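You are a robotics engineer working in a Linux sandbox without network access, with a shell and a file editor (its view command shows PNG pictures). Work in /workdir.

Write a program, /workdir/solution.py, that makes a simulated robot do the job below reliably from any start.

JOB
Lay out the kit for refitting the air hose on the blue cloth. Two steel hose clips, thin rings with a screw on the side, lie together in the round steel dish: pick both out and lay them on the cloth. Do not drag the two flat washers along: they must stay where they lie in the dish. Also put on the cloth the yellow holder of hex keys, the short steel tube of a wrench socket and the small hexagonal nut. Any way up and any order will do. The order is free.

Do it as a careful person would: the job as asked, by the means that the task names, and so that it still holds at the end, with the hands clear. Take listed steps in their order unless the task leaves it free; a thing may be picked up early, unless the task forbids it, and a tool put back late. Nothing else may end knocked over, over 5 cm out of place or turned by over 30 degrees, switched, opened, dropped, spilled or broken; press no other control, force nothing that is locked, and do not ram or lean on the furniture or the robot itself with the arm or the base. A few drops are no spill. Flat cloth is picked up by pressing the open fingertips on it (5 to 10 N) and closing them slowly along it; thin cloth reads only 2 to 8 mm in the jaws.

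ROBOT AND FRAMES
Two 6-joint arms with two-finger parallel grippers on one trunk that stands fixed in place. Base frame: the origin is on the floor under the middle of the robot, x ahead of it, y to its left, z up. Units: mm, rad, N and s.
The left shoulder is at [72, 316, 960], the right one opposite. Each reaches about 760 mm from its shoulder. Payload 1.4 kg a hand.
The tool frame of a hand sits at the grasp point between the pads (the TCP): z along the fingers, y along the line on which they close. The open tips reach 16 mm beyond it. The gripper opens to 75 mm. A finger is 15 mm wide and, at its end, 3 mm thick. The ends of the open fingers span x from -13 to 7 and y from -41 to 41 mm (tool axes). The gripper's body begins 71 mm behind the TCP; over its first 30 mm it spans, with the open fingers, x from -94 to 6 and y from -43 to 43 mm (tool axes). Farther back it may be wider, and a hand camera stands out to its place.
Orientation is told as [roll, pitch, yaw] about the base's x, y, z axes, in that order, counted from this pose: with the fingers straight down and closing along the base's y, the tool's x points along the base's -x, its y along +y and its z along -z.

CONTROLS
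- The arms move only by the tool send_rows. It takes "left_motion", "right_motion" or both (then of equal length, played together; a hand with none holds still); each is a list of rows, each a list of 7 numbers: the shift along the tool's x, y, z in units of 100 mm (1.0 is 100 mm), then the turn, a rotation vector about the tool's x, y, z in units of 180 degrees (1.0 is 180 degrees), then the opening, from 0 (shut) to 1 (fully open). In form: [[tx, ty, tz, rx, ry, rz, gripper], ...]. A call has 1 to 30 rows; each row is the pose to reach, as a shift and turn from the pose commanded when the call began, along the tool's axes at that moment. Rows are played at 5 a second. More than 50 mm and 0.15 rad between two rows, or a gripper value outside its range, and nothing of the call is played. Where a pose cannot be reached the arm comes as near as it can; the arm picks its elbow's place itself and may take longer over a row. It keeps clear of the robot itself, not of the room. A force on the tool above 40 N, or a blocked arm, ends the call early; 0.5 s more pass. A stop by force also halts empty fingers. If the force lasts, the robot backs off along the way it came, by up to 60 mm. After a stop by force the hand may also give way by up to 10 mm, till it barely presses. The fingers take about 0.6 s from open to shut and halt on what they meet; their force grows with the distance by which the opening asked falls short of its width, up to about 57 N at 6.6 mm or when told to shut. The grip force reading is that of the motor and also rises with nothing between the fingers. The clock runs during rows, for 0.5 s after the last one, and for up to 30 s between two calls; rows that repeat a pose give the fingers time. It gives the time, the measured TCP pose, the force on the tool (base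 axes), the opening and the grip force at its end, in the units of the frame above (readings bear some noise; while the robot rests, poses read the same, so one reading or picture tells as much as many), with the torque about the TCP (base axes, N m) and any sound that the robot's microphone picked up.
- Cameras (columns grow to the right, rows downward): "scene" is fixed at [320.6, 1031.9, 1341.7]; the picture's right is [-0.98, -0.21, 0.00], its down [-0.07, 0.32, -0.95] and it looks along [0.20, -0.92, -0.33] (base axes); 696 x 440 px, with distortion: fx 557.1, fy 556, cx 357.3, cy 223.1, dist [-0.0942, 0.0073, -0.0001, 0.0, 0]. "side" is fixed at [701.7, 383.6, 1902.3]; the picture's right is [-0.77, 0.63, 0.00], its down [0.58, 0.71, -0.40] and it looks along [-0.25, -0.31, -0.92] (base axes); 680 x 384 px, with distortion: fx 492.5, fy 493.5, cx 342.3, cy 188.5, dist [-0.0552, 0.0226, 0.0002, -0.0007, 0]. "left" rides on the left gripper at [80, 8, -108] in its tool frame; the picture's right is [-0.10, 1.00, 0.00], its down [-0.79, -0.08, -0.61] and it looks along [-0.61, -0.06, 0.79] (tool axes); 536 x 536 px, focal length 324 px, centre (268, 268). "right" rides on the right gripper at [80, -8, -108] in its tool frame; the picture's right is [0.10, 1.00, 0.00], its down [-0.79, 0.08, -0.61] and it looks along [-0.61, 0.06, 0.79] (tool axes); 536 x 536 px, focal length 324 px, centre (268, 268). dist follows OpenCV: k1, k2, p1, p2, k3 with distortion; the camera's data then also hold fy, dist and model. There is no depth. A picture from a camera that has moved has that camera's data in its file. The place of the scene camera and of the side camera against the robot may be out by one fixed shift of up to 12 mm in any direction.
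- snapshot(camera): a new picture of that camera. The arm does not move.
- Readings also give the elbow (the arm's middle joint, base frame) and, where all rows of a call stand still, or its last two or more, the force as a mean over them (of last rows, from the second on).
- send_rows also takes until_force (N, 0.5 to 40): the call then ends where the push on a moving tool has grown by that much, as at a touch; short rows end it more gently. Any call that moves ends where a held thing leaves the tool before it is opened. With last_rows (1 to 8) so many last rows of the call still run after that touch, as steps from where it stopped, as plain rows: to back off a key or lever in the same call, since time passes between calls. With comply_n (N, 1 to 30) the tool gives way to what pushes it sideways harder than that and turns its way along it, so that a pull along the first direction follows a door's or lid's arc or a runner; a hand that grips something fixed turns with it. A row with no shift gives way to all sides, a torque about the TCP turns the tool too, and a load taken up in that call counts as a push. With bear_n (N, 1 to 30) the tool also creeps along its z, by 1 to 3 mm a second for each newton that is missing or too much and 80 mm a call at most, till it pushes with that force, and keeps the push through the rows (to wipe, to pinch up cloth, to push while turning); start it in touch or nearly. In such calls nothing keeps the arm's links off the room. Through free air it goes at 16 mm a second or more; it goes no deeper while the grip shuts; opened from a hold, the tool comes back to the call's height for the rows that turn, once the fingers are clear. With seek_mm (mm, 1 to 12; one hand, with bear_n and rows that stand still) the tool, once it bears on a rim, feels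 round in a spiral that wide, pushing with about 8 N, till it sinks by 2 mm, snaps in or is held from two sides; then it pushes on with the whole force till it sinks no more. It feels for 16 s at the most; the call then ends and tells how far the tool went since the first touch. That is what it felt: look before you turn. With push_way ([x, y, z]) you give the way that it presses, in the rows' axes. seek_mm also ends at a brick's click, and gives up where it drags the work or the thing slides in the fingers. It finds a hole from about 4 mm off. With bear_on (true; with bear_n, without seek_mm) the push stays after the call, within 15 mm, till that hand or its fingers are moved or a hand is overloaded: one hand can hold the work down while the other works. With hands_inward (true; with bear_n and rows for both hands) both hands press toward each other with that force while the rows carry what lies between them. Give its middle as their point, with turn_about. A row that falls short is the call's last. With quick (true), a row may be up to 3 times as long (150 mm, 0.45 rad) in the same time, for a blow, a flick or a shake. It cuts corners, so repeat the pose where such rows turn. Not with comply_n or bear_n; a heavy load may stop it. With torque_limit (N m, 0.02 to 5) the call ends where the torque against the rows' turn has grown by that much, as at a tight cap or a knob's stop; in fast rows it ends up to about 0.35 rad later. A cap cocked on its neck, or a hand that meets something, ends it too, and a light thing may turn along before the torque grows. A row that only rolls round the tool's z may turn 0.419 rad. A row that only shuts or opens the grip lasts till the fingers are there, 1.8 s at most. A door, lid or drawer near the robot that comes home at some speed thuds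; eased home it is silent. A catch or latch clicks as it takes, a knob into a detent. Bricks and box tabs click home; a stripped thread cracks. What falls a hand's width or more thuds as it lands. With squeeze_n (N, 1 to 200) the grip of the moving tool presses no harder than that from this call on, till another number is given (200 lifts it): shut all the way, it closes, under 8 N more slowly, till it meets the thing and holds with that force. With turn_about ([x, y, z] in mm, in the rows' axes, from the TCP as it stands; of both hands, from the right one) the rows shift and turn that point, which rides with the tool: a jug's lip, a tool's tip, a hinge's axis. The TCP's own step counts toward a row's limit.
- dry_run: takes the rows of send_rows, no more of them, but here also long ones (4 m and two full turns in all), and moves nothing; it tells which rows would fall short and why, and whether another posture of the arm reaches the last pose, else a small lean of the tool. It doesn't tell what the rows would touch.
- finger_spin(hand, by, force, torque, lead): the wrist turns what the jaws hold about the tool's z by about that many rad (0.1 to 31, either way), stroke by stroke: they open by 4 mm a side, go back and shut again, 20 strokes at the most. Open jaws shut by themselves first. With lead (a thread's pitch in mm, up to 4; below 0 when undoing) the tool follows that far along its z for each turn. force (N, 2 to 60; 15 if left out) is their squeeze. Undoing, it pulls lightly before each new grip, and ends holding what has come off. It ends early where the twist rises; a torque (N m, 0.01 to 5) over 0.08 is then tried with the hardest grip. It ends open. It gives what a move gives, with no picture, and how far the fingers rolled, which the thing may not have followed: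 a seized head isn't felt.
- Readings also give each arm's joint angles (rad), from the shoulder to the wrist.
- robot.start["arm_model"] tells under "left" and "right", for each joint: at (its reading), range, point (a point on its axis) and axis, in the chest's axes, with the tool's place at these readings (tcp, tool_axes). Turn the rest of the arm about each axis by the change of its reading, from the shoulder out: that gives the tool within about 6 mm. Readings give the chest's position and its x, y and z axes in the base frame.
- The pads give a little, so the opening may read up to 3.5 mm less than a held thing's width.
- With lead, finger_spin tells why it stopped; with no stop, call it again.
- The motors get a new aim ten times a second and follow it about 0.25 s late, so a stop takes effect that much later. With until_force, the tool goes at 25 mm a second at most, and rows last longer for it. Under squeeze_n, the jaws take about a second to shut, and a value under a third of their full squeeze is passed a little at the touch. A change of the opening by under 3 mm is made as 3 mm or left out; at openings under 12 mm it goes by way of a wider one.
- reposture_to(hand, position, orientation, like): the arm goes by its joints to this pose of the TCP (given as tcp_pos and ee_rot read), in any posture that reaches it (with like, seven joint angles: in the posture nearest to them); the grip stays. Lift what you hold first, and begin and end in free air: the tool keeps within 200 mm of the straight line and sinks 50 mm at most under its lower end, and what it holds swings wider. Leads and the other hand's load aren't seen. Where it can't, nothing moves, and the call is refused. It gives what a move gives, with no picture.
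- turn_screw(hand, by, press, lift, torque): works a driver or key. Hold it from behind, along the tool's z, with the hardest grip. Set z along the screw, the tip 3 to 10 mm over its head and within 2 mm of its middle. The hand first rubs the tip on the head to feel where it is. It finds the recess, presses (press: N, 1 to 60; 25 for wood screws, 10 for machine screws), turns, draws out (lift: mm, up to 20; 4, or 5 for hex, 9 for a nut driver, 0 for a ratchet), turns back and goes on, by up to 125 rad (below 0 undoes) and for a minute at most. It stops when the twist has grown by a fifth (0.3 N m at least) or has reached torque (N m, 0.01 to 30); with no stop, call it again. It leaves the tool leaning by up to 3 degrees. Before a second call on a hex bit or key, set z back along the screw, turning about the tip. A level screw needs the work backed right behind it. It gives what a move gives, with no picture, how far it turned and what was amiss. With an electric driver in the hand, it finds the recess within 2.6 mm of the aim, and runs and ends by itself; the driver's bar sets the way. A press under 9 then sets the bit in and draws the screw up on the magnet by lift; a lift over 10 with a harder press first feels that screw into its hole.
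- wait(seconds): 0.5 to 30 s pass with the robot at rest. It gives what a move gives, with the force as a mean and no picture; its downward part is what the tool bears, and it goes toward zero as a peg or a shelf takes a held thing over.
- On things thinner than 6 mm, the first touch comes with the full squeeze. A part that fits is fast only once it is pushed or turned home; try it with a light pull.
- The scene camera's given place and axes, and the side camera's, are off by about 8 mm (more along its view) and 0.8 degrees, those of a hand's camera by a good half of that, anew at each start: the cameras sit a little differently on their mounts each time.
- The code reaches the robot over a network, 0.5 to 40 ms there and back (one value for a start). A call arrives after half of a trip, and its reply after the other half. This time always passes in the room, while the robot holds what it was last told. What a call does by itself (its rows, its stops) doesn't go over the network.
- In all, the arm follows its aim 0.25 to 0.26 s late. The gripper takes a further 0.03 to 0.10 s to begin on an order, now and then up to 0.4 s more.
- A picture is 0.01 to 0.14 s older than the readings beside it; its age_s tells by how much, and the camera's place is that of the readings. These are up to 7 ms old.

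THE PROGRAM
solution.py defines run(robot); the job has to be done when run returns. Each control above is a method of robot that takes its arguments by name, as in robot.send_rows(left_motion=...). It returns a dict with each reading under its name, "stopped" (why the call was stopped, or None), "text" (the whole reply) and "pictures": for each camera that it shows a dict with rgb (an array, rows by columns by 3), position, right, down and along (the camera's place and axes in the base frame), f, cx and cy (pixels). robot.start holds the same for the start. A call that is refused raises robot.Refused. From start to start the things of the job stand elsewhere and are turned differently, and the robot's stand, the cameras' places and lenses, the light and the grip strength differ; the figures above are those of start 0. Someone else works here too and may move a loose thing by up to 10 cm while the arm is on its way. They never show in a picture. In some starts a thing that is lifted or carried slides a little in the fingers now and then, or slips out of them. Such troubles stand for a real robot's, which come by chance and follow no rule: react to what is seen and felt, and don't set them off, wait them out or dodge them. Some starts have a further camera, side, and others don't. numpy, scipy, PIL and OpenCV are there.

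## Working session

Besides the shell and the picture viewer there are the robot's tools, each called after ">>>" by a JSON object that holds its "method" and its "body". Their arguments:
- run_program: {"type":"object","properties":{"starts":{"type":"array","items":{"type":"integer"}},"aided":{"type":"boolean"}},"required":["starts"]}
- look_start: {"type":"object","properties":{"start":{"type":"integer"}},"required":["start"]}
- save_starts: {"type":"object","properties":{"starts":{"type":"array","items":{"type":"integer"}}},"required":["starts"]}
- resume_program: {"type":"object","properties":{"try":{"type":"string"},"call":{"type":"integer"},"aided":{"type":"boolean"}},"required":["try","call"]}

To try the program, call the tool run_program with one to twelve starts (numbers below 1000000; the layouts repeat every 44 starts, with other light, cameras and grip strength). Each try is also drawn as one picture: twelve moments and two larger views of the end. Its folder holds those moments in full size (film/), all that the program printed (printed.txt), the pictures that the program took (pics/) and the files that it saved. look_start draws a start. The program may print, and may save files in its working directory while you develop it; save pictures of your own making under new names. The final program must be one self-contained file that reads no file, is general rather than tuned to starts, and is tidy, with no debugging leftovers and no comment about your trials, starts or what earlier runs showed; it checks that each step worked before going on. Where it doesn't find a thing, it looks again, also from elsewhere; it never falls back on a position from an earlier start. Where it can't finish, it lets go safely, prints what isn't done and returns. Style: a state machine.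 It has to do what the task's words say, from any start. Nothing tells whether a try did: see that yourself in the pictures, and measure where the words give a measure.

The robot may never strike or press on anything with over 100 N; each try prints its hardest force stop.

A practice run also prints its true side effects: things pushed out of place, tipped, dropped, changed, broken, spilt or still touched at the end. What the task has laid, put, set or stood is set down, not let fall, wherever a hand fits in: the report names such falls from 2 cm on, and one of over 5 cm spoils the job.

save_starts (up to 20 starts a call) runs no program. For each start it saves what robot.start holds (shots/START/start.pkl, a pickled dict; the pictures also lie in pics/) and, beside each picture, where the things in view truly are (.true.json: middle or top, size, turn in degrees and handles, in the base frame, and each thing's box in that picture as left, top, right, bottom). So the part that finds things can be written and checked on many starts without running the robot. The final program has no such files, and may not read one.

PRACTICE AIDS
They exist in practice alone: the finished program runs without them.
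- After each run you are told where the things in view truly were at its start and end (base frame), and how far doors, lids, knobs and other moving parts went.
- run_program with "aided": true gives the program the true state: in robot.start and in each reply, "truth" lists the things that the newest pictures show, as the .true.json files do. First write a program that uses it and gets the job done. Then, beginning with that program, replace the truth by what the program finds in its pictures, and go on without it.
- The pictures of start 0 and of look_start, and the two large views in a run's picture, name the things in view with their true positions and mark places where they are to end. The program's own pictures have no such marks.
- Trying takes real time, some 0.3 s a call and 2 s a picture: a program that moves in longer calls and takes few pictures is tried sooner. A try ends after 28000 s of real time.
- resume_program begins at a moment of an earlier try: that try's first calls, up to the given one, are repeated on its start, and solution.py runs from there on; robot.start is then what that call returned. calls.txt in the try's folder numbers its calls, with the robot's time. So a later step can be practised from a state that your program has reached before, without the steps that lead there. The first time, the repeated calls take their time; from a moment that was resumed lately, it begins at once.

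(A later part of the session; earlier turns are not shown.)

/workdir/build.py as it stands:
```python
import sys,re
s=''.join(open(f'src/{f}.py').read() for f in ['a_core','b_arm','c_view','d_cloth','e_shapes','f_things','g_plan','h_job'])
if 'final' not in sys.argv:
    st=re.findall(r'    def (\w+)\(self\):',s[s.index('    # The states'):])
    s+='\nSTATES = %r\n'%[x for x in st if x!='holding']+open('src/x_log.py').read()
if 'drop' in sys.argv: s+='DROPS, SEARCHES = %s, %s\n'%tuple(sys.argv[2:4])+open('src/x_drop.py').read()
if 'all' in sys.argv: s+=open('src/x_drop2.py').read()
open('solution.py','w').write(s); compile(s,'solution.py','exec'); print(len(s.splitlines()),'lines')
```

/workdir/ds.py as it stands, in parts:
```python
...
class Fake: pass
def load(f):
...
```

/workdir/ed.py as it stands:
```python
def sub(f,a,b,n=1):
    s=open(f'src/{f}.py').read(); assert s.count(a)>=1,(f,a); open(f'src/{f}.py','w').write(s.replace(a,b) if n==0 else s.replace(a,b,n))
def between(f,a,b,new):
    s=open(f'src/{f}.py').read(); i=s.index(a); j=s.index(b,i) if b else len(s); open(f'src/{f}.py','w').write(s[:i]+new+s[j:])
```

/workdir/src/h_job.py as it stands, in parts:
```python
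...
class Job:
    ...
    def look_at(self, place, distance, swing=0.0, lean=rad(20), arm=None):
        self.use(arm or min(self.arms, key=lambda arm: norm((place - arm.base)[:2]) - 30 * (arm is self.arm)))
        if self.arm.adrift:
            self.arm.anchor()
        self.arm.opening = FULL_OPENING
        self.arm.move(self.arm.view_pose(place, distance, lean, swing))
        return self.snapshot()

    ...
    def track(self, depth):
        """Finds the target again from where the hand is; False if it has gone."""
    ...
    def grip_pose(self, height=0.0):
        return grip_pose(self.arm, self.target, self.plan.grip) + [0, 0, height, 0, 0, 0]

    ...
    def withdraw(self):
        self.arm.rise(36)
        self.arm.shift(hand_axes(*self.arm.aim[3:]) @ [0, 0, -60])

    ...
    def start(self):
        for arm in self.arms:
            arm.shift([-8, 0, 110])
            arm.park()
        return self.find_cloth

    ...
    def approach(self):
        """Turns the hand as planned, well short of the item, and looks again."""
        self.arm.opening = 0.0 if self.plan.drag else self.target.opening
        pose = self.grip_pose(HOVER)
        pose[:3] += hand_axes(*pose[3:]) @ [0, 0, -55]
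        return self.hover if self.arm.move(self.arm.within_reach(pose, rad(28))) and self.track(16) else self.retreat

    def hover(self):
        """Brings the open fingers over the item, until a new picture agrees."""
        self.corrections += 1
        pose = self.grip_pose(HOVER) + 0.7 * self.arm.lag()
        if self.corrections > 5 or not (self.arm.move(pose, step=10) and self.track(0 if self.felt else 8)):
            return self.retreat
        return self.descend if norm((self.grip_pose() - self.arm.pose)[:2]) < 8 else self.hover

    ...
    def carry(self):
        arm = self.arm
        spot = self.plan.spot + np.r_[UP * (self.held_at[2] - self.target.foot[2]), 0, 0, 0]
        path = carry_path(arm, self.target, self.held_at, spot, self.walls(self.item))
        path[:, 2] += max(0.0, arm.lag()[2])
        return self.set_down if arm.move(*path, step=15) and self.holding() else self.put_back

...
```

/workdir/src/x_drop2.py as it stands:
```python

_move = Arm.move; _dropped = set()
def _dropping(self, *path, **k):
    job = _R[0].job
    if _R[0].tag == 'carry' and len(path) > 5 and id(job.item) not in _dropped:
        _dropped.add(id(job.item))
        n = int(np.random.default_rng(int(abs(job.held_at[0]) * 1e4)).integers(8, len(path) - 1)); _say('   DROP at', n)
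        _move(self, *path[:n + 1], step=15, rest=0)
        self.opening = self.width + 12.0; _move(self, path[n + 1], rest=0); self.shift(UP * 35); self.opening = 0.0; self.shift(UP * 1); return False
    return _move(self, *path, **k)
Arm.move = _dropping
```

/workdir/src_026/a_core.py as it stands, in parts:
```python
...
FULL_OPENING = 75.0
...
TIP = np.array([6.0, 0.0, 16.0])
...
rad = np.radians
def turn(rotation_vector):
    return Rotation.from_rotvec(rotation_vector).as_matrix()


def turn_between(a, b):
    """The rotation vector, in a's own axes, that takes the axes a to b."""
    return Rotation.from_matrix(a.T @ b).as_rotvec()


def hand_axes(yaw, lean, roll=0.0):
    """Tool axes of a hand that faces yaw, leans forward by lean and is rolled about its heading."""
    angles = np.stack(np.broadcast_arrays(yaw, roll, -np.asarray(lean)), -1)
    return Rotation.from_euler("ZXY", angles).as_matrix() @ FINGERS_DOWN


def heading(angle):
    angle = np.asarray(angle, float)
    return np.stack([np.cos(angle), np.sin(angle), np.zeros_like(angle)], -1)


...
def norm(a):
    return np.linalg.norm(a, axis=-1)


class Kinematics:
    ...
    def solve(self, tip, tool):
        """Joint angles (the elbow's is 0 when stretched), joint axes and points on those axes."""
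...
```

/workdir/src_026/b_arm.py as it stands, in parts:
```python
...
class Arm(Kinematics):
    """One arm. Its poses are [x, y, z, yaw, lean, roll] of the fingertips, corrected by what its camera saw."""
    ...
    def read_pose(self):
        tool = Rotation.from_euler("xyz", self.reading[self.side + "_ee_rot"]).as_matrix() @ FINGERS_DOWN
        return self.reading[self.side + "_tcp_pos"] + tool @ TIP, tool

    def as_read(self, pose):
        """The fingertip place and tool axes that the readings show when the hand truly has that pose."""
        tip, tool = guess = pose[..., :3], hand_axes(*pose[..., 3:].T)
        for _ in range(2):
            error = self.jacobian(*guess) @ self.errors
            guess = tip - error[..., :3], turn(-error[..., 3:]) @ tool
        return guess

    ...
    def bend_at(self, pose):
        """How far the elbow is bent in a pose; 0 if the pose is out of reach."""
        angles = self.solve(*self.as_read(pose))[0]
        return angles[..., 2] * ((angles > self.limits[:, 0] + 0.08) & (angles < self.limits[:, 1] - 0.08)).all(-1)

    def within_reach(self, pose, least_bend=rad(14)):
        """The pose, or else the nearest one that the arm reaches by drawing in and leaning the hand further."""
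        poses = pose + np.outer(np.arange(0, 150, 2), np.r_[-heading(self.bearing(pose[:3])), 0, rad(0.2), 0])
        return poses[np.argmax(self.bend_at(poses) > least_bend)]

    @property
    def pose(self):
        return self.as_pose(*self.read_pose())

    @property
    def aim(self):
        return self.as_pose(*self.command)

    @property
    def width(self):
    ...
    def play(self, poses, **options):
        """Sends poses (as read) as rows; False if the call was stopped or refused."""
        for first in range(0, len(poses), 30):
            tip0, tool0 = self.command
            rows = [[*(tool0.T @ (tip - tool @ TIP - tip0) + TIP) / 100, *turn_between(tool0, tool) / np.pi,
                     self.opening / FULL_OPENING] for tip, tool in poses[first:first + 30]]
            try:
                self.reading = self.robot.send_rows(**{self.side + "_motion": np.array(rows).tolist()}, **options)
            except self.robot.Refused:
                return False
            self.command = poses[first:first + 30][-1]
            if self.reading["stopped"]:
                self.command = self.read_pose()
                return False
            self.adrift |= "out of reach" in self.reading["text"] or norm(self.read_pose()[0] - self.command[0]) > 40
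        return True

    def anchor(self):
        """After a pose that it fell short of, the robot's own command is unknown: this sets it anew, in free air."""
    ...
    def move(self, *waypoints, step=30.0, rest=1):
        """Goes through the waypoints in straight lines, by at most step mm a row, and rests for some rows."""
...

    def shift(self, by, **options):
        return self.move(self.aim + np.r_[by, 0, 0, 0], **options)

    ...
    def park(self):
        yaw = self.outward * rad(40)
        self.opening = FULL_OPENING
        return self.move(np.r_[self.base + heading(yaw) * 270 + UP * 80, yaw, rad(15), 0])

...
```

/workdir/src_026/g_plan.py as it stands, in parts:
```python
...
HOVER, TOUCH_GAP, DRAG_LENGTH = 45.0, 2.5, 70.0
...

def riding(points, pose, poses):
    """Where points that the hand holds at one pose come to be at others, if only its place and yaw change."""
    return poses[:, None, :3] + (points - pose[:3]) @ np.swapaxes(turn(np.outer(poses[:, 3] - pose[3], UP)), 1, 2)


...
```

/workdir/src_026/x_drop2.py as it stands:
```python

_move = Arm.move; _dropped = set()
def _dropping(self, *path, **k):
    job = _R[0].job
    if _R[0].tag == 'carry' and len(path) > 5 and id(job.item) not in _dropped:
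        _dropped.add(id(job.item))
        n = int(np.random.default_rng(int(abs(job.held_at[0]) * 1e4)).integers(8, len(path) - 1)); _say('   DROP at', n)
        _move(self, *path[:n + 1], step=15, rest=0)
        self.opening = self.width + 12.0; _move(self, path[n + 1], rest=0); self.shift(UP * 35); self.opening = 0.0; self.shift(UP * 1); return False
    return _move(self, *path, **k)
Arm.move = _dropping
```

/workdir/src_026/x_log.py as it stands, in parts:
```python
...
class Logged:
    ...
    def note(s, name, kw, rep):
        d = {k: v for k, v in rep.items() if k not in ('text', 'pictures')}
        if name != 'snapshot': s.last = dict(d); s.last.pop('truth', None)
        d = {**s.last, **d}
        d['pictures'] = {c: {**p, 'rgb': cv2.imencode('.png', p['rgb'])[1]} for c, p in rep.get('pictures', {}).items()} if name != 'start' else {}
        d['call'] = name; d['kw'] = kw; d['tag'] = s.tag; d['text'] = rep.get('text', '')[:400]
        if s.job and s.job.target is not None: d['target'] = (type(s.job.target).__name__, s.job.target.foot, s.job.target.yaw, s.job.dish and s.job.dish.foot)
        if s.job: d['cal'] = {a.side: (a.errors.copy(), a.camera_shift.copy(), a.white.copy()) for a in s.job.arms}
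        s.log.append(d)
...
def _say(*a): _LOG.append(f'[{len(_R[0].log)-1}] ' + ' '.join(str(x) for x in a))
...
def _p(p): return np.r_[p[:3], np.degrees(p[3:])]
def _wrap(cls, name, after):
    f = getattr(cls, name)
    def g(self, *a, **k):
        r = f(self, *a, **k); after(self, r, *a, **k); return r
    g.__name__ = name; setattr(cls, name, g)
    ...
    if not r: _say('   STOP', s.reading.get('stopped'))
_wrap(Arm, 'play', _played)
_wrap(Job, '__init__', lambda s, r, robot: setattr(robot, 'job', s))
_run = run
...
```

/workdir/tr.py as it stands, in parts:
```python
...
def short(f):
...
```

```bash
cd /workdir && ls runs/027_start81; grep -n "" runs/027_start81/trace.txt | sed -n 1,60p | cut -c1-230; grep -n "" runs/027_start81/calls.txt | sed -n 1,3p | cut -c1-300
```

```text
calls.txt
film
film.png
log.pkl
pics
printed.txt
solution.py
trace.txt
1:[0] == start   t=0.0
2:[4] == find_cloth   t=7.8
3:[38]    cloth [ 608.3 -147.9    0.1] [(array([ 2.3, -0.2,  1.2]), array([ 1.4,  1.3, -1.3,  1.1,  0.9,  0.3]), array([-4.3, -4. , -2.4])), (array([-7.4, -3.1,  0.9]), array([ 0.4,  0.8, -2.1, -1.6,  0.2,  0.3]), array([ 4.6, -0.
4:[38] == find_dish  left t=50.6
5:[38]    sightings Dish s0.59 [557.4  54.9 880. ] y0; Dish s0.27 [651.7 422.2 880. ] y0
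6:[40]    sightings Washer s0.71 [594.2  57.6 894.8] y0; Washer s0.56 [515.6  46.8 894.8] y0; Washer s0.31 [533.2  76.1 894.8] y0; Washer s0.31 [562.7  76.8 894.8] y0
7:[40]    dish True Dish s0.66 [555.6  57.6 880.8] y0
8:[40]    sightings Clip s0.60 [558.7  79.7 894.8] y0; Clip s0.36 [559.6  37.8 894.8] y0
9:[40] == choose  left t=57.6
10:[40] == search Holder left t=57.6
11:[40]    sightings Holder s0.74 [ 462.5 -385.   880. ] y249
12:[40] == search Holder left t=57.6
13:[43]    recognise True Holder s0.79 [ 466.5 -378.3  880. ] y70
14:[43] == choose Holder right t=64.9
15:[43] == search Clip right t=64.9
16:[46]    sightings Washer s0.65 [592.9  54.4 894.3] y0; Washer s0.57 [514.2  44.1 894.3] y0; Washer s0.34 [562.2  72.4 894.3] y0; Washer s0.26 [521.6  17.  894.3] y0
17:[46]    dish True Dish s0.73 [554.4  54.7 880.3] y0
18:[46]    recognise True Clip s0.44 [558.2  35.2 894.3] y180
19:[46] == choose Clip left t=71.4
20:[46] == search Clip left t=71.4
21:[48]    sightings Washer s0.67 [592.9  54.  894.3] y0; Washer s0.58 [514.3  43.7 894.3] y0; Washer s0.33 [561.9  71.9 894.3] y0; Washer s0.32 [521.2  16.4 894.3] y0
22:[48]    dish True Dish s0.72 [554.4  54.2 880.3] y0
23:[48]    recognise True Clip s0.54 [557.9  76.2 894.3] y180
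24:[48] == choose Clip left t=72.6
25:[48] == search Socket left t=72.6
26:[48]    sightings Socket s0.67 [456.9  -5.6 880. ] y0; Socket s0.23 [366.3  94.2 880. ] y0; Socket s0.15 [ 655.  -594.4  880. ] y0; Socket s0.15 [554.1 -82.8 882. ] y0
27:[48] == search Socket left t=72.6
28:[50]    recognise True Socket s0.78 [454.6  -8.1 880. ] y0
29:[50] == choose Socket left t=76.5
30:[50] == search Nut left t=76.5
31:[50]    sightings Nut s0.50 [366.7  92.6 880. ] y30; Nut s0.27 [341.7 286.2 880. ] y0; Nut s0.25 [ 558.6 -204.7  882. ] y10; Nut s0.25 [ 560.3 -190.5  882. ] y0
32:[50] == search Nut left t=76.5
33:[52]    recognise True Nut s0.48 [368.4  89.1 880. ] y32
34:[52] == choose Nut left t=83.6
35:[53] == prepare Holder right t=88.4
36:[55]    recognise True Holder s0.80 [ 466.5 -378.7  880. ] y70
37:[55]    plan 4.0  out [0. 0. 0.] grip [0. 0. 0.] [69.9 32.   0. ] spot [ 594.  -199.8  882.    10.6   32.     0. ]
38:[55] == approach Holder right t=90.7
39:[57]    track True Holder s0.88 [ 465.  -376.2  878.4] y69 miss [ 29.9  -0.3 -93.7]
40:[57] == hover Holder right t=95.1
41:[59]    track True Holder s0.87 [ 465.9 -375.1  880. ] y69 miss [  2.9   0.4 -38.5]
42:[59] == descend Holder right t=97.1
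43:[73]    feel True at [-0.5 -0.   0.7]
44:[73]    after touch miss [-0.8 -0.5  0. ]
45:[73] == grip Holder right t=107.5
46:[75]    width 35.6 pose [ 463.1 -376.5  883.    67.8   31.6   -0.3] stopped None
47:[75] == lift Holder right t=112.3
48:[76]    width 35.6 pose [ 458.6 -374.8  896.7   65.9   31.3    1.2] stopped None
49:[76] == carry Holder right t=114.3
50:[77]    STOP stopped in row 4 (right hand): the held thing left the tool; the commanded pose is now the measured one
51:[77]    width 0.0 pose [ 487.1 -345.5  919.9   56.4   31.5    0. ] stopped stopped in row 4 (right hand): the held thing left the tool; the commanded pose is now the measured one
52:[77] == put_back Holder right t=115.7
53:[77] == let_go Holder right t=115.7
54:[80] == check_cloth Holder right t=120.9
55:[82]    cloth [ 608.1 -147.7    0.1] [-108, -149, -66, -172]
56:[82] == choose Holder right t=123.3
57:[82] == search Holder right t=123.3
58:[84]    recognise True Holder s0.75 [ 462.8 -375.2  880. ] y66
59:[84] == choose Holder right t=125.5
60:[84] == prepare Holder right t=125.5
1:1 1.6 s send_rows
2:2 3.9 s send_rows
3:3 5.4 s send_rows
```

```bash
cd /workdir && grep -n "" runs/027_start81/trace.txt | sed -n 60,125p | cut -c1-230
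```

```text
60:[84] == prepare Holder right t=125.5
61:[86]    recognise True Holder s0.81 [ 463.7 -376.3  880. ] y66
62:[86]    plan 3.9  out [0. 0. 0.] grip [0. 0. 0.] [65.8 32.   0. ] spot [ 593.7 -199.6  882.    10.6   32.     0. ]
63:[86] == approach Holder right t=127.9
64:[88]    track True Holder s0.89 [ 464.7 -371.7  878.8] y65 miss [ 38.6 -28.4 -93.4]
65:[88] == hover Holder right t=132.1
66:[90]    track False Holder s0.00 [ 464.7 -371.7  864.8] y0 miss [ -1.1   1.4 -47.5]
67:[90] == retreat Holder right t=134.3
68:[92] == choose Holder right t=137.5
69:[92] == search Holder right t=137.5
70:[95]    recognise False Holder s0.31 [ 407.3 -359.   880. ] y74
71:[95] == choose Holder right t=141.3
72:[95] == search Holder right t=141.3
73:[97]    sightings Holder s0.69 [ 399.2 -359.6  880. ] y66
74:[97] == search Holder right t=143.0
75:[99]    recognise True Holder s0.83 [ 401.7 -359.5  880. ] y67
76:[99] == choose Holder right t=144.5
77:[99] == prepare Holder right t=144.5
78:[101]    recognise True Holder s0.81 [ 401.8 -359.5  880. ] y67
79:[101]    plan 5.0  out [0. 0. 0.] grip [0. 0. 0.] [253.5  32.    0. ] spot [ 593.7 -199.6  882.    10.6   32.     0. ]
80:[101] == approach Holder right t=146.8
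81:[103]    track True Holder s0.88 [ 394.9 -361.2  877.5] y66 miss [ 29.2  -2.2 -91.7]
82:[103] == hover Holder right t=151.0
83:[105]    track True Holder s0.91 [ 397.  -362.8  879. ] y246 miss [  2.6  -3.  -39.1]
84:[105] == descend Holder right t=153.1
85:[118]    feel True at [-0.5  0.1  1.8]
86:[118]    after touch miss [-2.5 -0.1  0. ]
87:[118] == grip Holder right t=162.7
88:[120]    width 35.6 pose [ 395.6 -361.1  882.9  -95.7   30.5    0.4] stopped None
89:[120] == lift Holder right t=167.5
90:[121]    width 35.6 pose [ 394.2 -365.9  897.   -85.1   29.2   -0.7] stopped None
91:[121] == carry Holder right t=169.7
92:[123]    width 35.6 pose [ 558.2 -173.1  923.    20.6   31.5    1.2] stopped None
93:[123] == set_down Holder right t=177.8
94:[133]    feel True at [-15.9  16.5   0.8]
95:[134]    eased [ 550.3 -160.6  886.3   30.6   32.5    1.4]
96:[134]    width 35.6 pose [ 550.3 -160.6  886.3   30.6   32.5    1.4] stopped None
97:[134] == let_go Holder right t=186.0
98:[137] == check_cloth Holder right t=191.8
99:[140]    cloth [ 579.3 -137.9   -0.1] [-92, -133, -43, -136]
100:[140] == choose Holder right t=194.3
101:[140] == search Holder right t=194.3
102:[142]    recognise True Holder s0.54 [ 531.4 -145.1  882. ] y208
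103:[142] == choose Holder right t=195.5
104:[142] == prepare Holder right t=195.5
105:[144]    recognise True Holder s0.57 [ 531.1 -145.1  882. ] y28
106:[144]    plan 0.6  out [-0. -0.  0.] grip [0. 0. 0.] [27.9 26.   0. ] spot [ 557.3 -166.5  882.    15.    26.     0. ]
107:[144] == approach Holder right t=197.8
108:[146]    track True Holder s0.83 [ 536.3 -145.2  875.8] y207 miss [ 28.6  -3.4 -96.8]
109:[146] == hover Holder right t=199.9
110:[148]    track True Holder s0.83 [ 535.  -144.7  877.5] y27 miss [  0.2   2.2 -53.1]
111:[148] == descend Holder right t=202.1
112:[160]    feel True at [3.4 1.6 4.4]
113:[160]    after touch miss [-8.6 -0.1  0. ]
114:[160] == grip Holder right t=211.0
115:[162]    eased [ 534.7 -145.5  885.4   28.    27.4   -0.3]
116:[164]    width 35.6 pose [ 533.4 -145.9  885.1   28.    27.2   -0.2] stopped None
117:[164] == lift Holder right t=217.3
118:[165]    width 35.6 pose [ 526.2 -148.9  900.3   27.8   24.9    0.2] stopped None
119:[165] == carry Holder right t=219.2
120:[166]    width 35.6 pose [ 551.3 -166.2  922.2   15.6   24.7    0.2] stopped None
121:[166] == set_down Holder right t=223.6
122:[177]    feel True at [4.  1.3 0.6]
123:[180]    eased [ 556.2 -166.8  887.2   15.3   24.7    0.3]
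124:[180]    width 35.6 pose [ 556.2 -166.8  887.2   15.3   24.7    0.3] stopped None
125:[180] == let_go Holder right t=233.9
```

```bash
cd /workdir && cat > t70.py <<'E'
from dg import *
L=pickle.load(open('runs/027_start81/log.pkl','rb'))
np.set_printoptions(precision=2,suppress=True,linewidth=200)
for i in [100,102,104,106,110,118,121,122,123,124,135,139]:
    l=L[i]
    if 'pose' in l: print(i,l['tag'][:8],'pose',l['pose'][:3],np.degrees(l['pose'][3:]),'aim',l['aim'][:3],np.degrees(l['aim'][3:]),np.array(l['right_joint angles']), len(l['kw']['right_motion']))
print(L[102]['text'])
print(L[123]['text'])
import pickle
st=pickle.load(open('shots/0/start.pkl','rb'))
print(st['arm_model']['right']['range'], st['arm_model']['right']['at'])
E
python3 t70.py; cat runs/027_start81/calls.txt | sed -n 100,106p; cat dg.py | head -40
```

```text
100 prepare pose [ 381.31 -354.3   965.41] [-9.89 19.74  0.34] aim [ 383.8  -356.39  966.19] [-9.88 20.   -0.  ] [-0.16  0.07  0.    1.77  1.01  1.57  0.01] 2
102 approach pose [ 406.02 -331.37  971.73] [-95.86  30.22  -0.02] aim [ 410.79 -329.03  974.14] [-106.46   32.     -0.  ] [0.05 0.35 0.   1.4  1.53 2.09 1.75] 16
104 hover pose [ 401.32 -358.7   920.56] [-96.15  30.31  -0.11] aim [ 398.94 -357.11  926.74] [-106.46   32.     -0.  ] [-0.03  0.33  0.    1.64  1.28  2.09  1.67] 7
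106 descend pose [ 400.27 -359.24  915.48] [-96.09  30.31  -0.02] aim [ 396.92 -358.11  920.74] [-106.46   32.     -0.  ] [-0.03  0.32  0.    1.66  1.26  2.09  1.66] 1
110 descend pose [ 398.12 -360.44  894.74] [-96.03  30.31   0.58] aim [ 394.62 -358.43  896.77] [-106.46   32.     -0.  ] [-0.03  0.32  0.    1.75  1.16  2.09  1.66] 1
118 descend pose [ 397.27 -360.25  883.24] [-95.95  30.3    0.92] aim [ 393.72 -358.07  881.81] [-106.46   32.     -0.  ] [-0.03  0.32  0.    1.79  1.11  2.1   1.66] 1
121 lift pose [ 394.21 -365.87  897.04] [-85.15  29.24  -0.74] aim [ 395.62 -361.13  910.87] [-95.73  30.5    0.44] [-0.06  0.26  0.    1.81  1.06  2.07  1.41] 8
123 carry pose [ 558.2  -173.11  922.95] [20.62 31.5   1.18] aim [ 593.67 -199.63  925.95] [10.65 32.   -0.  ] [ 0.23  0.64  0.    1.21  0.8   1.48 -0.1 ] 4
124 set_down pose [ 559.02 -173.55  916.97] [20.61 30.98  1.19] aim [ 595.66 -201.63  919.95] [10.65 32.   -0.  ] [ 0.23  0.65  0.    1.21  0.8   1.48 -0.1 ] 1
135 let_go pose [ 549.72 -160.06  885.98] [30.93 32.36  1.5 ] aim [ 577.78 -183.16  885.81] [20.85 31.48  1.19] [ 0.23  0.63  0.    1.37  0.65  1.39 -0.25] 4
139 check_cl pose [ 533.1  -170.56 1005.68] [15.78 30.45  0.11] aim [ 534.63 -168.14 1003.19] [15.52 30.   -0.  ] [ 0.26  0.59  0.    0.94  1.13  1.56 -0.01] 6
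t: 151.0
left_tcp_pos: [267.4, 469.7, 1057.7]
left_ee_rot: [0.014, -0.289, 0.684]
left_contact_force: [-0.9, -0.6, -0.6]
left_wrist_torque: [0.01, -0.01, 0.02]
left_grip_width: 75.1
left_gripper_force: 0.0
left_joint angles: [-0.677, -0.072, 0.0, 1.573, 1.351, 1.588, 0.007]
left_elbow: [60.9, 300.8, 1223.0]
right_tcp_pos: [398.2, -327.7, 984.7]
right_ee_rot: [-0.061, -0.531, -1.644]
right_contact_
t: 177.8
left_tcp_pos: [267.4, 469.7, 1057.7]
left_ee_rot: [0.014, -0.289, 0.684]
left_contact_force: [-0.4, 0.4, 0.4]
left_wrist_torque: [0.0, -0.01, 0.0]
left_grip_width: 75.1
left_gripper_force: 0.0
left_joint angles: [-0.677, -0.072, 0.0, 1.573, 1.351, 1.587, 0.007]
left_elbow: [60.9, 300.8, 1223.0]
right_tcp_pos: [549.0, -177.5, 931.9]
right_ee_rot: [0.031, -0.501, 0.344]
right_contact_force:
[[-2.58309, 3.01942], [-1.53589, 2.05949], [0.0, 0.0], [0.03491, 3.05433], [-1.53589, 1.53589], [0.03491, 3.10669], [-2.05949, 2.05949]] [0.19164, 0.13422, 0.0, 2.07118, 0.93253, 1.5598, 0.19042]
100 146.8 s send_rows
101 146.8 s snapshot
102 151.0 s send_rows
103 151.1 s snapshot
104 153.1 s send_rows
105 153.1 s snapshot
106 153.9 s send_rows
from ds import *
def views(f):
    L=pickle.load(open(f+'/log.pkl','rb')); r=Fake(); r.start=L[0]; V={}
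    for i,l in enumerate(L):
        for h,p in l['pictures'].items():
            if h not in('left','right'): continue
            a=Arm(r,h); a.reading=l; a.errors,a.camera_shift,a.white=l['cal'][h]
            v=View(a,{**p,'rgb':cv2.imdecode(p['rgb'],1)}); v.tag=l['tag']; v.truth=l.get('truth',[]); v.i=i; v.run=f; V[i]=v
    return V,L
def lab(im,t):
    im=im.copy(); cv2.putText(im,str(t),(4,16),0,0.55,(255,255,0),2); return im
if __name__=='__main__':
    f=sys.argv[1] if '/' in sys.argv[1] else 'runs/'+sys.argv[1]
    V,L=views(f); ids=[int(x) for x in sys.argv[2:]]
    montage([lab(V[i].rgb[:400,60:500],i) for i in ids],4 if len(ids)>4 else len(ids),'mine/m.png',0.85 if len(ids)>3 else 1.2)
def crop(v,p,r=60,size=420):
    c=v.project(np.array(p,float)); M=np.array([[size/2/r,0,size/2-c[0]*size/2/r],[0,size/2/r,size/2-c[1]*size/2/r]])
    return lab(cv2.warpAffine(v.rgb,M,(size,size),flags=cv2.INTER_CUBIC),v.i)
def over(V,L,i,r=70,size=400):
    """snapshot with the target as estimated afterwards"""
    v=V[i]; k,foot,yaw,dish=L[i+1]['target']; im=crop(v,foot,r,size); c=v.project(foot); K=globals()[k]
    for KK,p,col in((K,foot+UP*K.rests[0].middle,(255,0,0)),(Dish,dish+UP*21,(0,255,0))):
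        if hasattr(KK,'edges'):
            for q in (v.project(KK.edges(v.place-p)[:,:3]+p)-c)*size/2/r+size/2: cv2.circle(im,tuple(int(x) for x in q),1,col,-1)
    return im
```

```bash
cd /workdir && cp -r src src_027 && cat > e1.py <<'E'
from ed import *
between('b_arm','    def within_reach(','    @property\n    def pose(','''    def within_reach(self, pose, least_bend=rad(14)):
        """The pose, or else the nearest one that the arm reaches by tilting the hand outward and perhaps drawing in."""
        bearing = self.bearing(pose[:3])
        tilt = rad(0.2) * np.array([0, np.cos(bearing - pose[3]), np.sin(bearing - pose[3])])
        poses = pose + np.array([k * np.r_[-heading(bearing) * inward, tilt] for k in range(0, 150, 2) for inward in (1, 0)])
        return poses[np.argmax(self.bend_at(poses) > least_bend)]

''')
sub('b_arm','''            self.adrift |= "out of reach" in self.reading["text"] or norm(self.read_pose()[0] - self.command[0]) > 40
''','''            (tip, tool), (aimed_tip, aimed_tool) = self.read_pose(), self.command
            astray = norm(tip - aimed_tip) > 40 or norm(turn_between(tool, aimed_tool)) > rad(8)
            self.adrift |= astray or "out of reach" in self.reading["text"]
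''')
sub('b_arm','''    def shift(self, by''','''    def travel(self, *waypoints, **options):
        """A move that ends in free air, where it can be made good if it falls short."""
        arrived = self.move(*waypoints, **options)
        if arrived and self.adrift:
            self.anchor()
            return self.move(waypoints[-1], **options)
        return arrived

    def shift(self, by''')
sub('b_arm','return self.move(np.r_[self.base + heading(yaw) * 270','return self.travel(np.r_[self.base + heading(yaw) * 270')
sub('h_job','''        if self.arm.adrift:
            self.arm.anchor()
        self.arm.opening = FULL_OPENING
        self.arm.move(''','''        self.arm.opening = FULL_OPENING
        self.arm.travel(''')
sub('h_job','''        self.arm.shift(hand_axes(*self.arm.aim[3:]) @ [0, 0, -60])''','''        self.arm.travel(backed_off(self.arm.aim, 60))''')
sub('h_job','''        pose = self.grip_pose(HOVER)
        pose[:3] += hand_axes(*pose[3:]) @ [0, 0, -55]
        return self.hover if self.arm.move(self.arm.within_reach(pose, rad(28))) and self.track(16) else self.retreat''','''        pose = self.arm.within_reach(backed_off(self.grip_pose(HOVER), 55), rad(28))
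        return self.hover if self.arm.travel(pose) and self.track(16) else self.retreat''')
sub('h_job','not (self.arm.move(pose, step=10)','not (self.arm.travel(pose, step=10)')
sub('h_job','if arm.move(*path, step=15)','if arm.travel(*path, step=15)')
sub('g_plan','''def riding(''','''def backed_off(pose, distance):
    return pose - np.r_[hand_axes(*pose[3:])[:, 2] * distance, 0, 0, 0]


def riding(''')
sub('x_log',"rep.get('text', '')[:400]","rep.get('text', '')")
sub('x_log',"_wrap(Arm, 'play', _played)","_wrap(Arm, 'play', _played)\n_wrap(Arm, 'anchor', lambda s, r: _say('   ANCHOR', s.adrift, _p(s.pose)))")
E
python3 e1.py && python3 build.py && cat > t71.py <<'E'
from dg import *
np.set_printoptions(precision=2,suppress=True,linewidth=200)
L=pickle.load(open('runs/027_start81/log.pkl','rb')); r=Fake(); r.start=L[0]
a=Arm(r,'right'); a.errors=L[102]['cal']['right'][0]
for p in [L[102]['aim'], np.r_[L[102]['aim'][:3],rad(106),rad(32),0], np.r_[900,-300,930,0.3,rad(30),0], np.r_[850,-300,930,1.2,rad(30),0]]:
    q=a.within_reach(p,rad(28)); print(p[:3],np.degrees(p[3:]),a.solve(*a.as_read(p))[0],'->',q[:3],np.degrees(q[3:]),a.solve(*a.as_read(q))[0], hand_axes(*q[3:])[:,2])
E
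head -5 ds.py; python3 t71.py
```

```text
1598 lines
import pickle,glob,sys,os
for f in ['a_core','b_arm','c_view','d_cloth','e_shapes','f_things','g_plan','h_job']:
    if os.path.exists(f'src/{f}.py'): exec(open(f'src/{f}.py').read())
from mont import montage
np.set_printoptions(precision=1,suppress=True,linewidth=200)
[ 410.79 -329.03  974.14] [-106.46   32.     -0.  ] [0.06 0.46 1.01 1.94 0.52 1.98] -> [ 410.79 -329.03  974.14] [-106.46   32.     -0.  ] [0.06 0.46 1.01 1.94 0.52 1.98] [-0.15 -0.51 -0.85]
[ 410.79 -329.03  974.14] [106.  32.   0.] [-0.21  0.51  0.93  2.03 -0.49 -2.13] -> [ 410.79 -329.03  974.14] [106.  32.   0.] [-0.21  0.51  0.93  2.03 -0.49 -2.13] [-0.15  0.51 -0.85]
[ 900. -300.  930.] [17.19 30.    0.  ] [-0.02  1.3   0.    1.39 -0.16 -0.28] -> [ 900. -300.  930.] [17.19 30.    0.  ] [-0.02  1.3   0.    1.39 -0.16 -0.28] [ 0.48  0.15 -0.87]
[ 850. -300.  930.] [68.75 30.    0.  ] [-0.06  1.29  0.    1.72 -0.5  -1.21] -> [ 850. -300.  930.] [68.75 30.    0.  ] [-0.06  1.29  0.    1.72 -0.5  -1.21] [ 0.18  0.47 -0.87]
```

```bash
cd /workdir && cat > t71.py <<'E'
from dg import *
np.set_printoptions(precision=3,suppress=True,linewidth=200)
L=pickle.load(open('runs/027_start81/log.pkl','rb')); r=Fake(); r.start=L[0]
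a=Arm(r,'right'); a.errors=L[102]['cal']['right'][0]
print(a.limits.T)
for i in (100,102,104,118,121):
    a.reading=L[i]; print(i,'robot',np.array(L[i]['right_joint angles'])[[0,1,3,4,5,6]],'model of read pose',a.solve(*a.read_pose())[0],'of aim',a.solve(*a.as_read(L[i]['aim']))[0])
rows=np.array(L[102]['kw']['right_motion']); a.reading=L[100]
tip0,tool0=a.as_read(L[100]['aim'])
for row in rows:
    tool=tool0@turn(row[3:6]*np.pi); tip=tip0-tool0@TIP+tool0@(row[:3]*100)+tool@TIP
    print(a.solve(tip,tool)[0])
E
python3 t71.py
```

```text
[[-2.583 -1.536  0.    -1.296 -1.536 -2.059]
 [ 3.019  2.06   2.814  1.776  1.536  2.059]]
100 robot [-0.162  0.065  1.768  1.014  1.567  0.01 ] model of read pose [-0.163  0.065  1.529  1.253 -0.004  0.011] of aim [-0.165  0.071  1.52   1.251  0.001  0.007]
102 robot [0.051 0.351 1.398 1.534 2.087 1.749] model of read pose [0.05  0.351 1.158 1.774 0.517 1.748] of aim [0.064 0.458 1.009 1.94  0.516 1.98 ]
104 robot [-0.026  0.326  1.635  1.281  2.094  1.667] model of read pose [-0.026  0.326  1.395  1.523  0.523  1.667] of aim [-0.012  0.387  1.296  1.68   0.531  1.894]
118 robot [-0.03   0.321  1.794  1.107  2.096  1.656] model of read pose [-0.03   0.321  1.553  1.348  0.525  1.658] of aim [-0.014  0.398  1.462  1.502  0.531  1.891]
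121 robot [-0.058  0.258  1.815  1.056  2.073  1.41 ] model of read pose [-0.057  0.258  1.577  1.294  0.504  1.41 ] of aim [-0.031  0.298  1.472  1.458  0.528  1.652]
[-0.152  0.064  1.527  1.24   0.046  0.125]
[-0.137  0.061  1.53   1.235  0.094  0.243]
[-0.121  0.061  1.529  1.238  0.144  0.362]
[-0.103  0.065  1.523  1.248  0.195  0.484]
[-0.084  0.073  1.512  1.267  0.247  0.607]
[-0.065  0.087  1.494  1.295  0.299  0.734]
[-0.046  0.106  1.469  1.333  0.348  0.864]
[-0.027  0.131  1.437  1.38   0.393  0.997]
[-0.009  0.162  1.398  1.438  0.433  1.133]
[0.008 0.199 1.351 1.505 0.468 1.273]
[0.024 0.241 1.297 1.58  0.495 1.415]
[0.037 0.289 1.235 1.663 0.513 1.558]
[0.048 0.341 1.167 1.752 0.523 1.701]
[0.057 0.398 1.091 1.845 0.524 1.842]
[0.064 0.458 1.009 1.94  0.516 1.98 ]
[0.064 0.458 1.009 1.94  0.516 1.98 ]
```

```bash
cd /workdir && cat > t71.py <<'E'
from dg import *
np.set_printoptions(precision=3,suppress=True,linewidth=200)
L=pickle.load(open('runs/027_start81/log.pkl','rb')); r=Fake(); r.start=L[0]
a=Arm(r,'right'); a.errors=L[102]['cal']['right'][0]
print(a.base,a.links,a.shoulder_out,a.wrist_in_tool)
for pose in [L[102]['aim'],np.r_[900,-300,930,0.3,rad(30),0]]:
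    bearing = a.bearing(pose[:3])
    tilt = rad(0.2) * np.array([0, np.cos(bearing - pose[3]), np.sin(bearing - pose[3])])
    for k in range(0,150,24):
        for inward in (1,0):
            p=pose+k*np.r_[-heading(bearing)*inward,tilt]
            print(k,inward,a.solve(*a.as_read(p))[0],a.bend_at(p),hand_axes(*p[3:])[:,2])
E
python3 t71.py
```

```text
[  59.9 -300.   960. ] [264.019 252.243  74.017] 19.96496932128873 [ -49.988   -0.022 -182.271]
0 1 [0.064 0.458 1.009 1.94  0.516 1.98 ] 0.0 [-0.15  -0.508 -0.848]
0 0 [0.064 0.458 1.009 1.94  0.516 1.98 ] 0.0 [-0.15  -0.508 -0.848]
24 1 [0.081 0.272 1.262 1.801 0.526 2.002] 0.0 [-0.079 -0.514 -0.854]
24 0 [0.07  0.367 1.133 1.828 0.528 1.989] 0.0 [-0.079 -0.514 -0.854]
48 1 [0.104 0.101 1.47  1.694 0.539 2.027] 0.0 [-0.006 -0.52  -0.854]
48 0 [0.077 0.281 1.251 1.717 0.541 1.996] 0.0 [-0.006 -0.52  -0.854]
72 1 [ 0.133 -0.063  1.648  1.614  0.556  2.058] 0.0 [ 0.066 -0.526 -0.848]
72 0 [0.085 0.198 1.365 1.607 0.556 2.001] 0.0 [ 0.066 -0.526 -0.848]
96 1 [ 0.171 -0.225  1.803  1.562  0.577  2.097] 0.0 [ 0.139 -0.532 -0.835]
96 0 [0.093 0.117 1.475 1.496 0.571 2.004] 0.0 [ 0.139 -0.532 -0.835]
120 1 [ 0.224 -0.386  1.936  1.541  0.605  2.152] 0.0 [ 0.211 -0.538 -0.816]
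120 0 [0.101 0.04  1.583 1.384 0.588 2.004] 0.0 [ 0.211 -0.538 -0.816]
144 1 [ 0.303 -0.544  2.046  1.558  0.644  2.234] 0.0 [ 0.282 -0.543 -0.791]
144 0 [ 0.109 -0.035  1.689  1.269  0.605  2.   ] 0.0 [ 0.282 -0.543 -0.791]
0 1 [-0.02   1.297  0.     1.392 -0.158 -0.279] 0.0 [ 0.478  0.148 -0.866]
0 0 [-0.02   1.297  0.     1.392 -0.158 -0.279] 0.0 [ 0.478  0.148 -0.866]
24 1 [-0.021  1.289  0.     1.316 -0.16  -0.28 ] 0.0 [ 0.548  0.148 -0.823]
24 0 [-0.02   1.299  0.     1.306 -0.16  -0.28 ] 0.0 [ 0.548  0.148 -0.823]
48 1 [-0.022  1.283  0.     1.238 -0.163 -0.283] 0.0 [ 0.615  0.15  -0.774]
48 0 [-0.021  1.303  0.     1.218 -0.163 -0.282] 0.0 [ 0.615  0.15  -0.774]
72 1 [-0.023  1.279  0.     1.16  -0.169 -0.287] 0.0 [ 0.677  0.153 -0.72 ]
72 0 [-0.022  1.311  0.     1.128 -0.168 -0.286] 0.0 [ 0.677  0.153 -0.72 ]
96 1 [-0.025  1.278  0.     1.079 -0.176 -0.292] 0.0 [ 0.733  0.158 -0.661]
96 0 [-0.023  1.321  0.     1.035 -0.174 -0.29 ] 0.0 [ 0.733  0.158 -0.661]
120 1 [-0.028  1.279  0.     0.995 -0.186 -0.298] 0.0 [ 0.784  0.165 -0.598]
120 0 [-0.024  1.334  0.     0.94  -0.183 -0.296] 0.0 [ 0.784  0.165 -0.598]
144 1 [-0.031  1.208  0.154  0.831 -0.199 -0.305] 0.15400077698276046 [ 0.829  0.173 -0.531]
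144 0 [-0.026  1.35   0.     0.842 -0.194 -0.303] 0.0 [ 0.829  0.173 -0.531]
```

```bash
cd /workdir && cat > e1.py <<'E'
from ed import *
between('b_arm','    def within_reach(','    @property\n    def pose(','''    def within_reach(self, pose, least_bend=rad(14)):
        """The pose, or else the nearest one that the arm reaches by drawing in and leaning, or by straightening its wrist."""
        bearing = self.bearing(pose[:3])
        inward = np.r_[-150 * heading(bearing), 0, rad(30), 0]
        straighter = np.r_[0, 0, 0, [bearing, rad(30), 0] - pose[3:]]
        poses = pose + np.array([share * way for share in np.linspace(0, 1, 76) for way in (inward, straighter)])
        return poses[np.argmax(self.bend_at(poses) > least_bend)]

''')
E
python3 e1.py && python3 build.py && cat > t71.py <<'E'
from dg import *
np.set_printoptions(precision=2,suppress=True,linewidth=200)
L=pickle.load(open('runs/027_start81/log.pkl','rb')); r=Fake(); r.start=L[0]
a=Arm(r,'right'); a.errors=L[102]['cal']['right'][0]
for p in [L[102]['aim'], np.r_[L[102]['aim'][:3],rad(106),rad(32),0], np.r_[780,-300,930,0.3,rad(30),0], np.r_[700,-300,930,1.2,rad(30),0]]:
    q=a.within_reach(p,rad(28)); print(p[:3],np.degrees(p[3:]),a.solve(*a.as_read(p))[0],'->',q[:3],np.degrees(q[3:]),a.solve(*a.as_read(q))[0])
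E
python3 t71.py; cat tr.py
```

```text
1599 lines
[ 410.79 -329.03  974.14] [-106.46   32.     -0.  ] [0.06 0.46 1.01 1.94 0.52 1.98] -> [ 410.79 -329.03  974.14] [-86.12  31.6   -0.  ] [0.07 0.31 1.21 1.68 0.55 1.57]
[ 410.79 -329.03  974.14] [106.  32.   0.] [-0.21  0.51  0.93  2.03 -0.49 -2.13] -> [ 410.79 -329.03  974.14] [77.95 31.49  0.  ] [-0.23  0.31  1.21  1.68 -0.55 -1.59]
[ 780. -300.  930.] [17.19 30.    0.  ] [-0.02  1.24  0.    1.44 -0.16 -0.28] -> [ 690. -300.  930.] [17.19 48.    0.  ] [-0.06  0.95  0.53  0.9  -0.26 -0.24]
[ 700. -300.  930.] [68.75 30.    0.  ] [-0.07  1.22  0.    1.8  -0.5  -1.23] -> [ 584. -300.  930.] [68.75 53.2   0.  ] [-0.22  0.94  0.49  1.54 -0.91 -1.31]
import sys,re,glob
def short(f):
    out=[];cur=''
    for l in open(f+'/trace.txt'):
        m=re.match(r'\[(\d+)\] +(.*)',l)
        if not m: out.append('!'+l.strip()[:150]); continue
        n,t=m.groups(); w=t.split()
        if w[0]=='==':
            s=w[1]
            if s=='prepare': out.append(f'\n  {w[2]}/{w[3][0]}[{n}]')
            elif s in('retreat','put_back','find_cloth','find_dish'): out.append(s.upper()+f'[{n}]')
            elif s=='descend': out.append('d')
            elif s=='finish': out.append(f'\n  fin[{n}] {w[-1]}')
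        elif w[0] in('recognise','track') and w[1]=='False': out.append(f'{w[0][:3]}-{w[2][:2]}{w[3][2:]}[{n}]')
        elif w[0]=='STOP': out.append('STOP:'+t[t.find(':')+1:][:28]+f'[{n}]')
        elif w[0]=='leaning': out.append(f'LEAN{w[1][2:]}t{w[-3]}[{n}]')
        elif w[0]=='DROP': out.append('DROP')
        elif w[0]=='plan': out.append('p'+w[1]+(w[2] if w[2].isupper() else ''))
        elif w[0]=='feel': out.append('f'+('' if w[1]=='True' else 'FAIL')+'%.0f'%float(t[t.rfind('[')+1:-1].split()[2]))
        elif w[0]=='width' and cur=='grip': out.append('w'+w[1])
        elif w[0]=='cloth' and cur in('check_cloth','find_cloth') and w[1]!='None': x=t[t.find('[')+1:].split(); out.append('c(%.0f,%.0f)'%(float(x[0]),float(x[1])))
        elif w[0] in('Traceback',): out.append(t[:100])
        if w[0]=='==': cur=w[1]
    return ' '.join(out)
for a in sys.argv[1:]:
    for f in sorted(glob.glob("runs/"+a)): print(f[5:],short(f) if glob.glob(f+"/trace.txt") else "no trace")
```

```bash
cd /workdir && sed -i "s/        elif w\[0\]=='DROP': out.append('DROP')/        elif w[0] in('DROP','ANCHOR'): out.append(w[0]+f'[{n}]')/" tr.py
```

```text
(no output)
```

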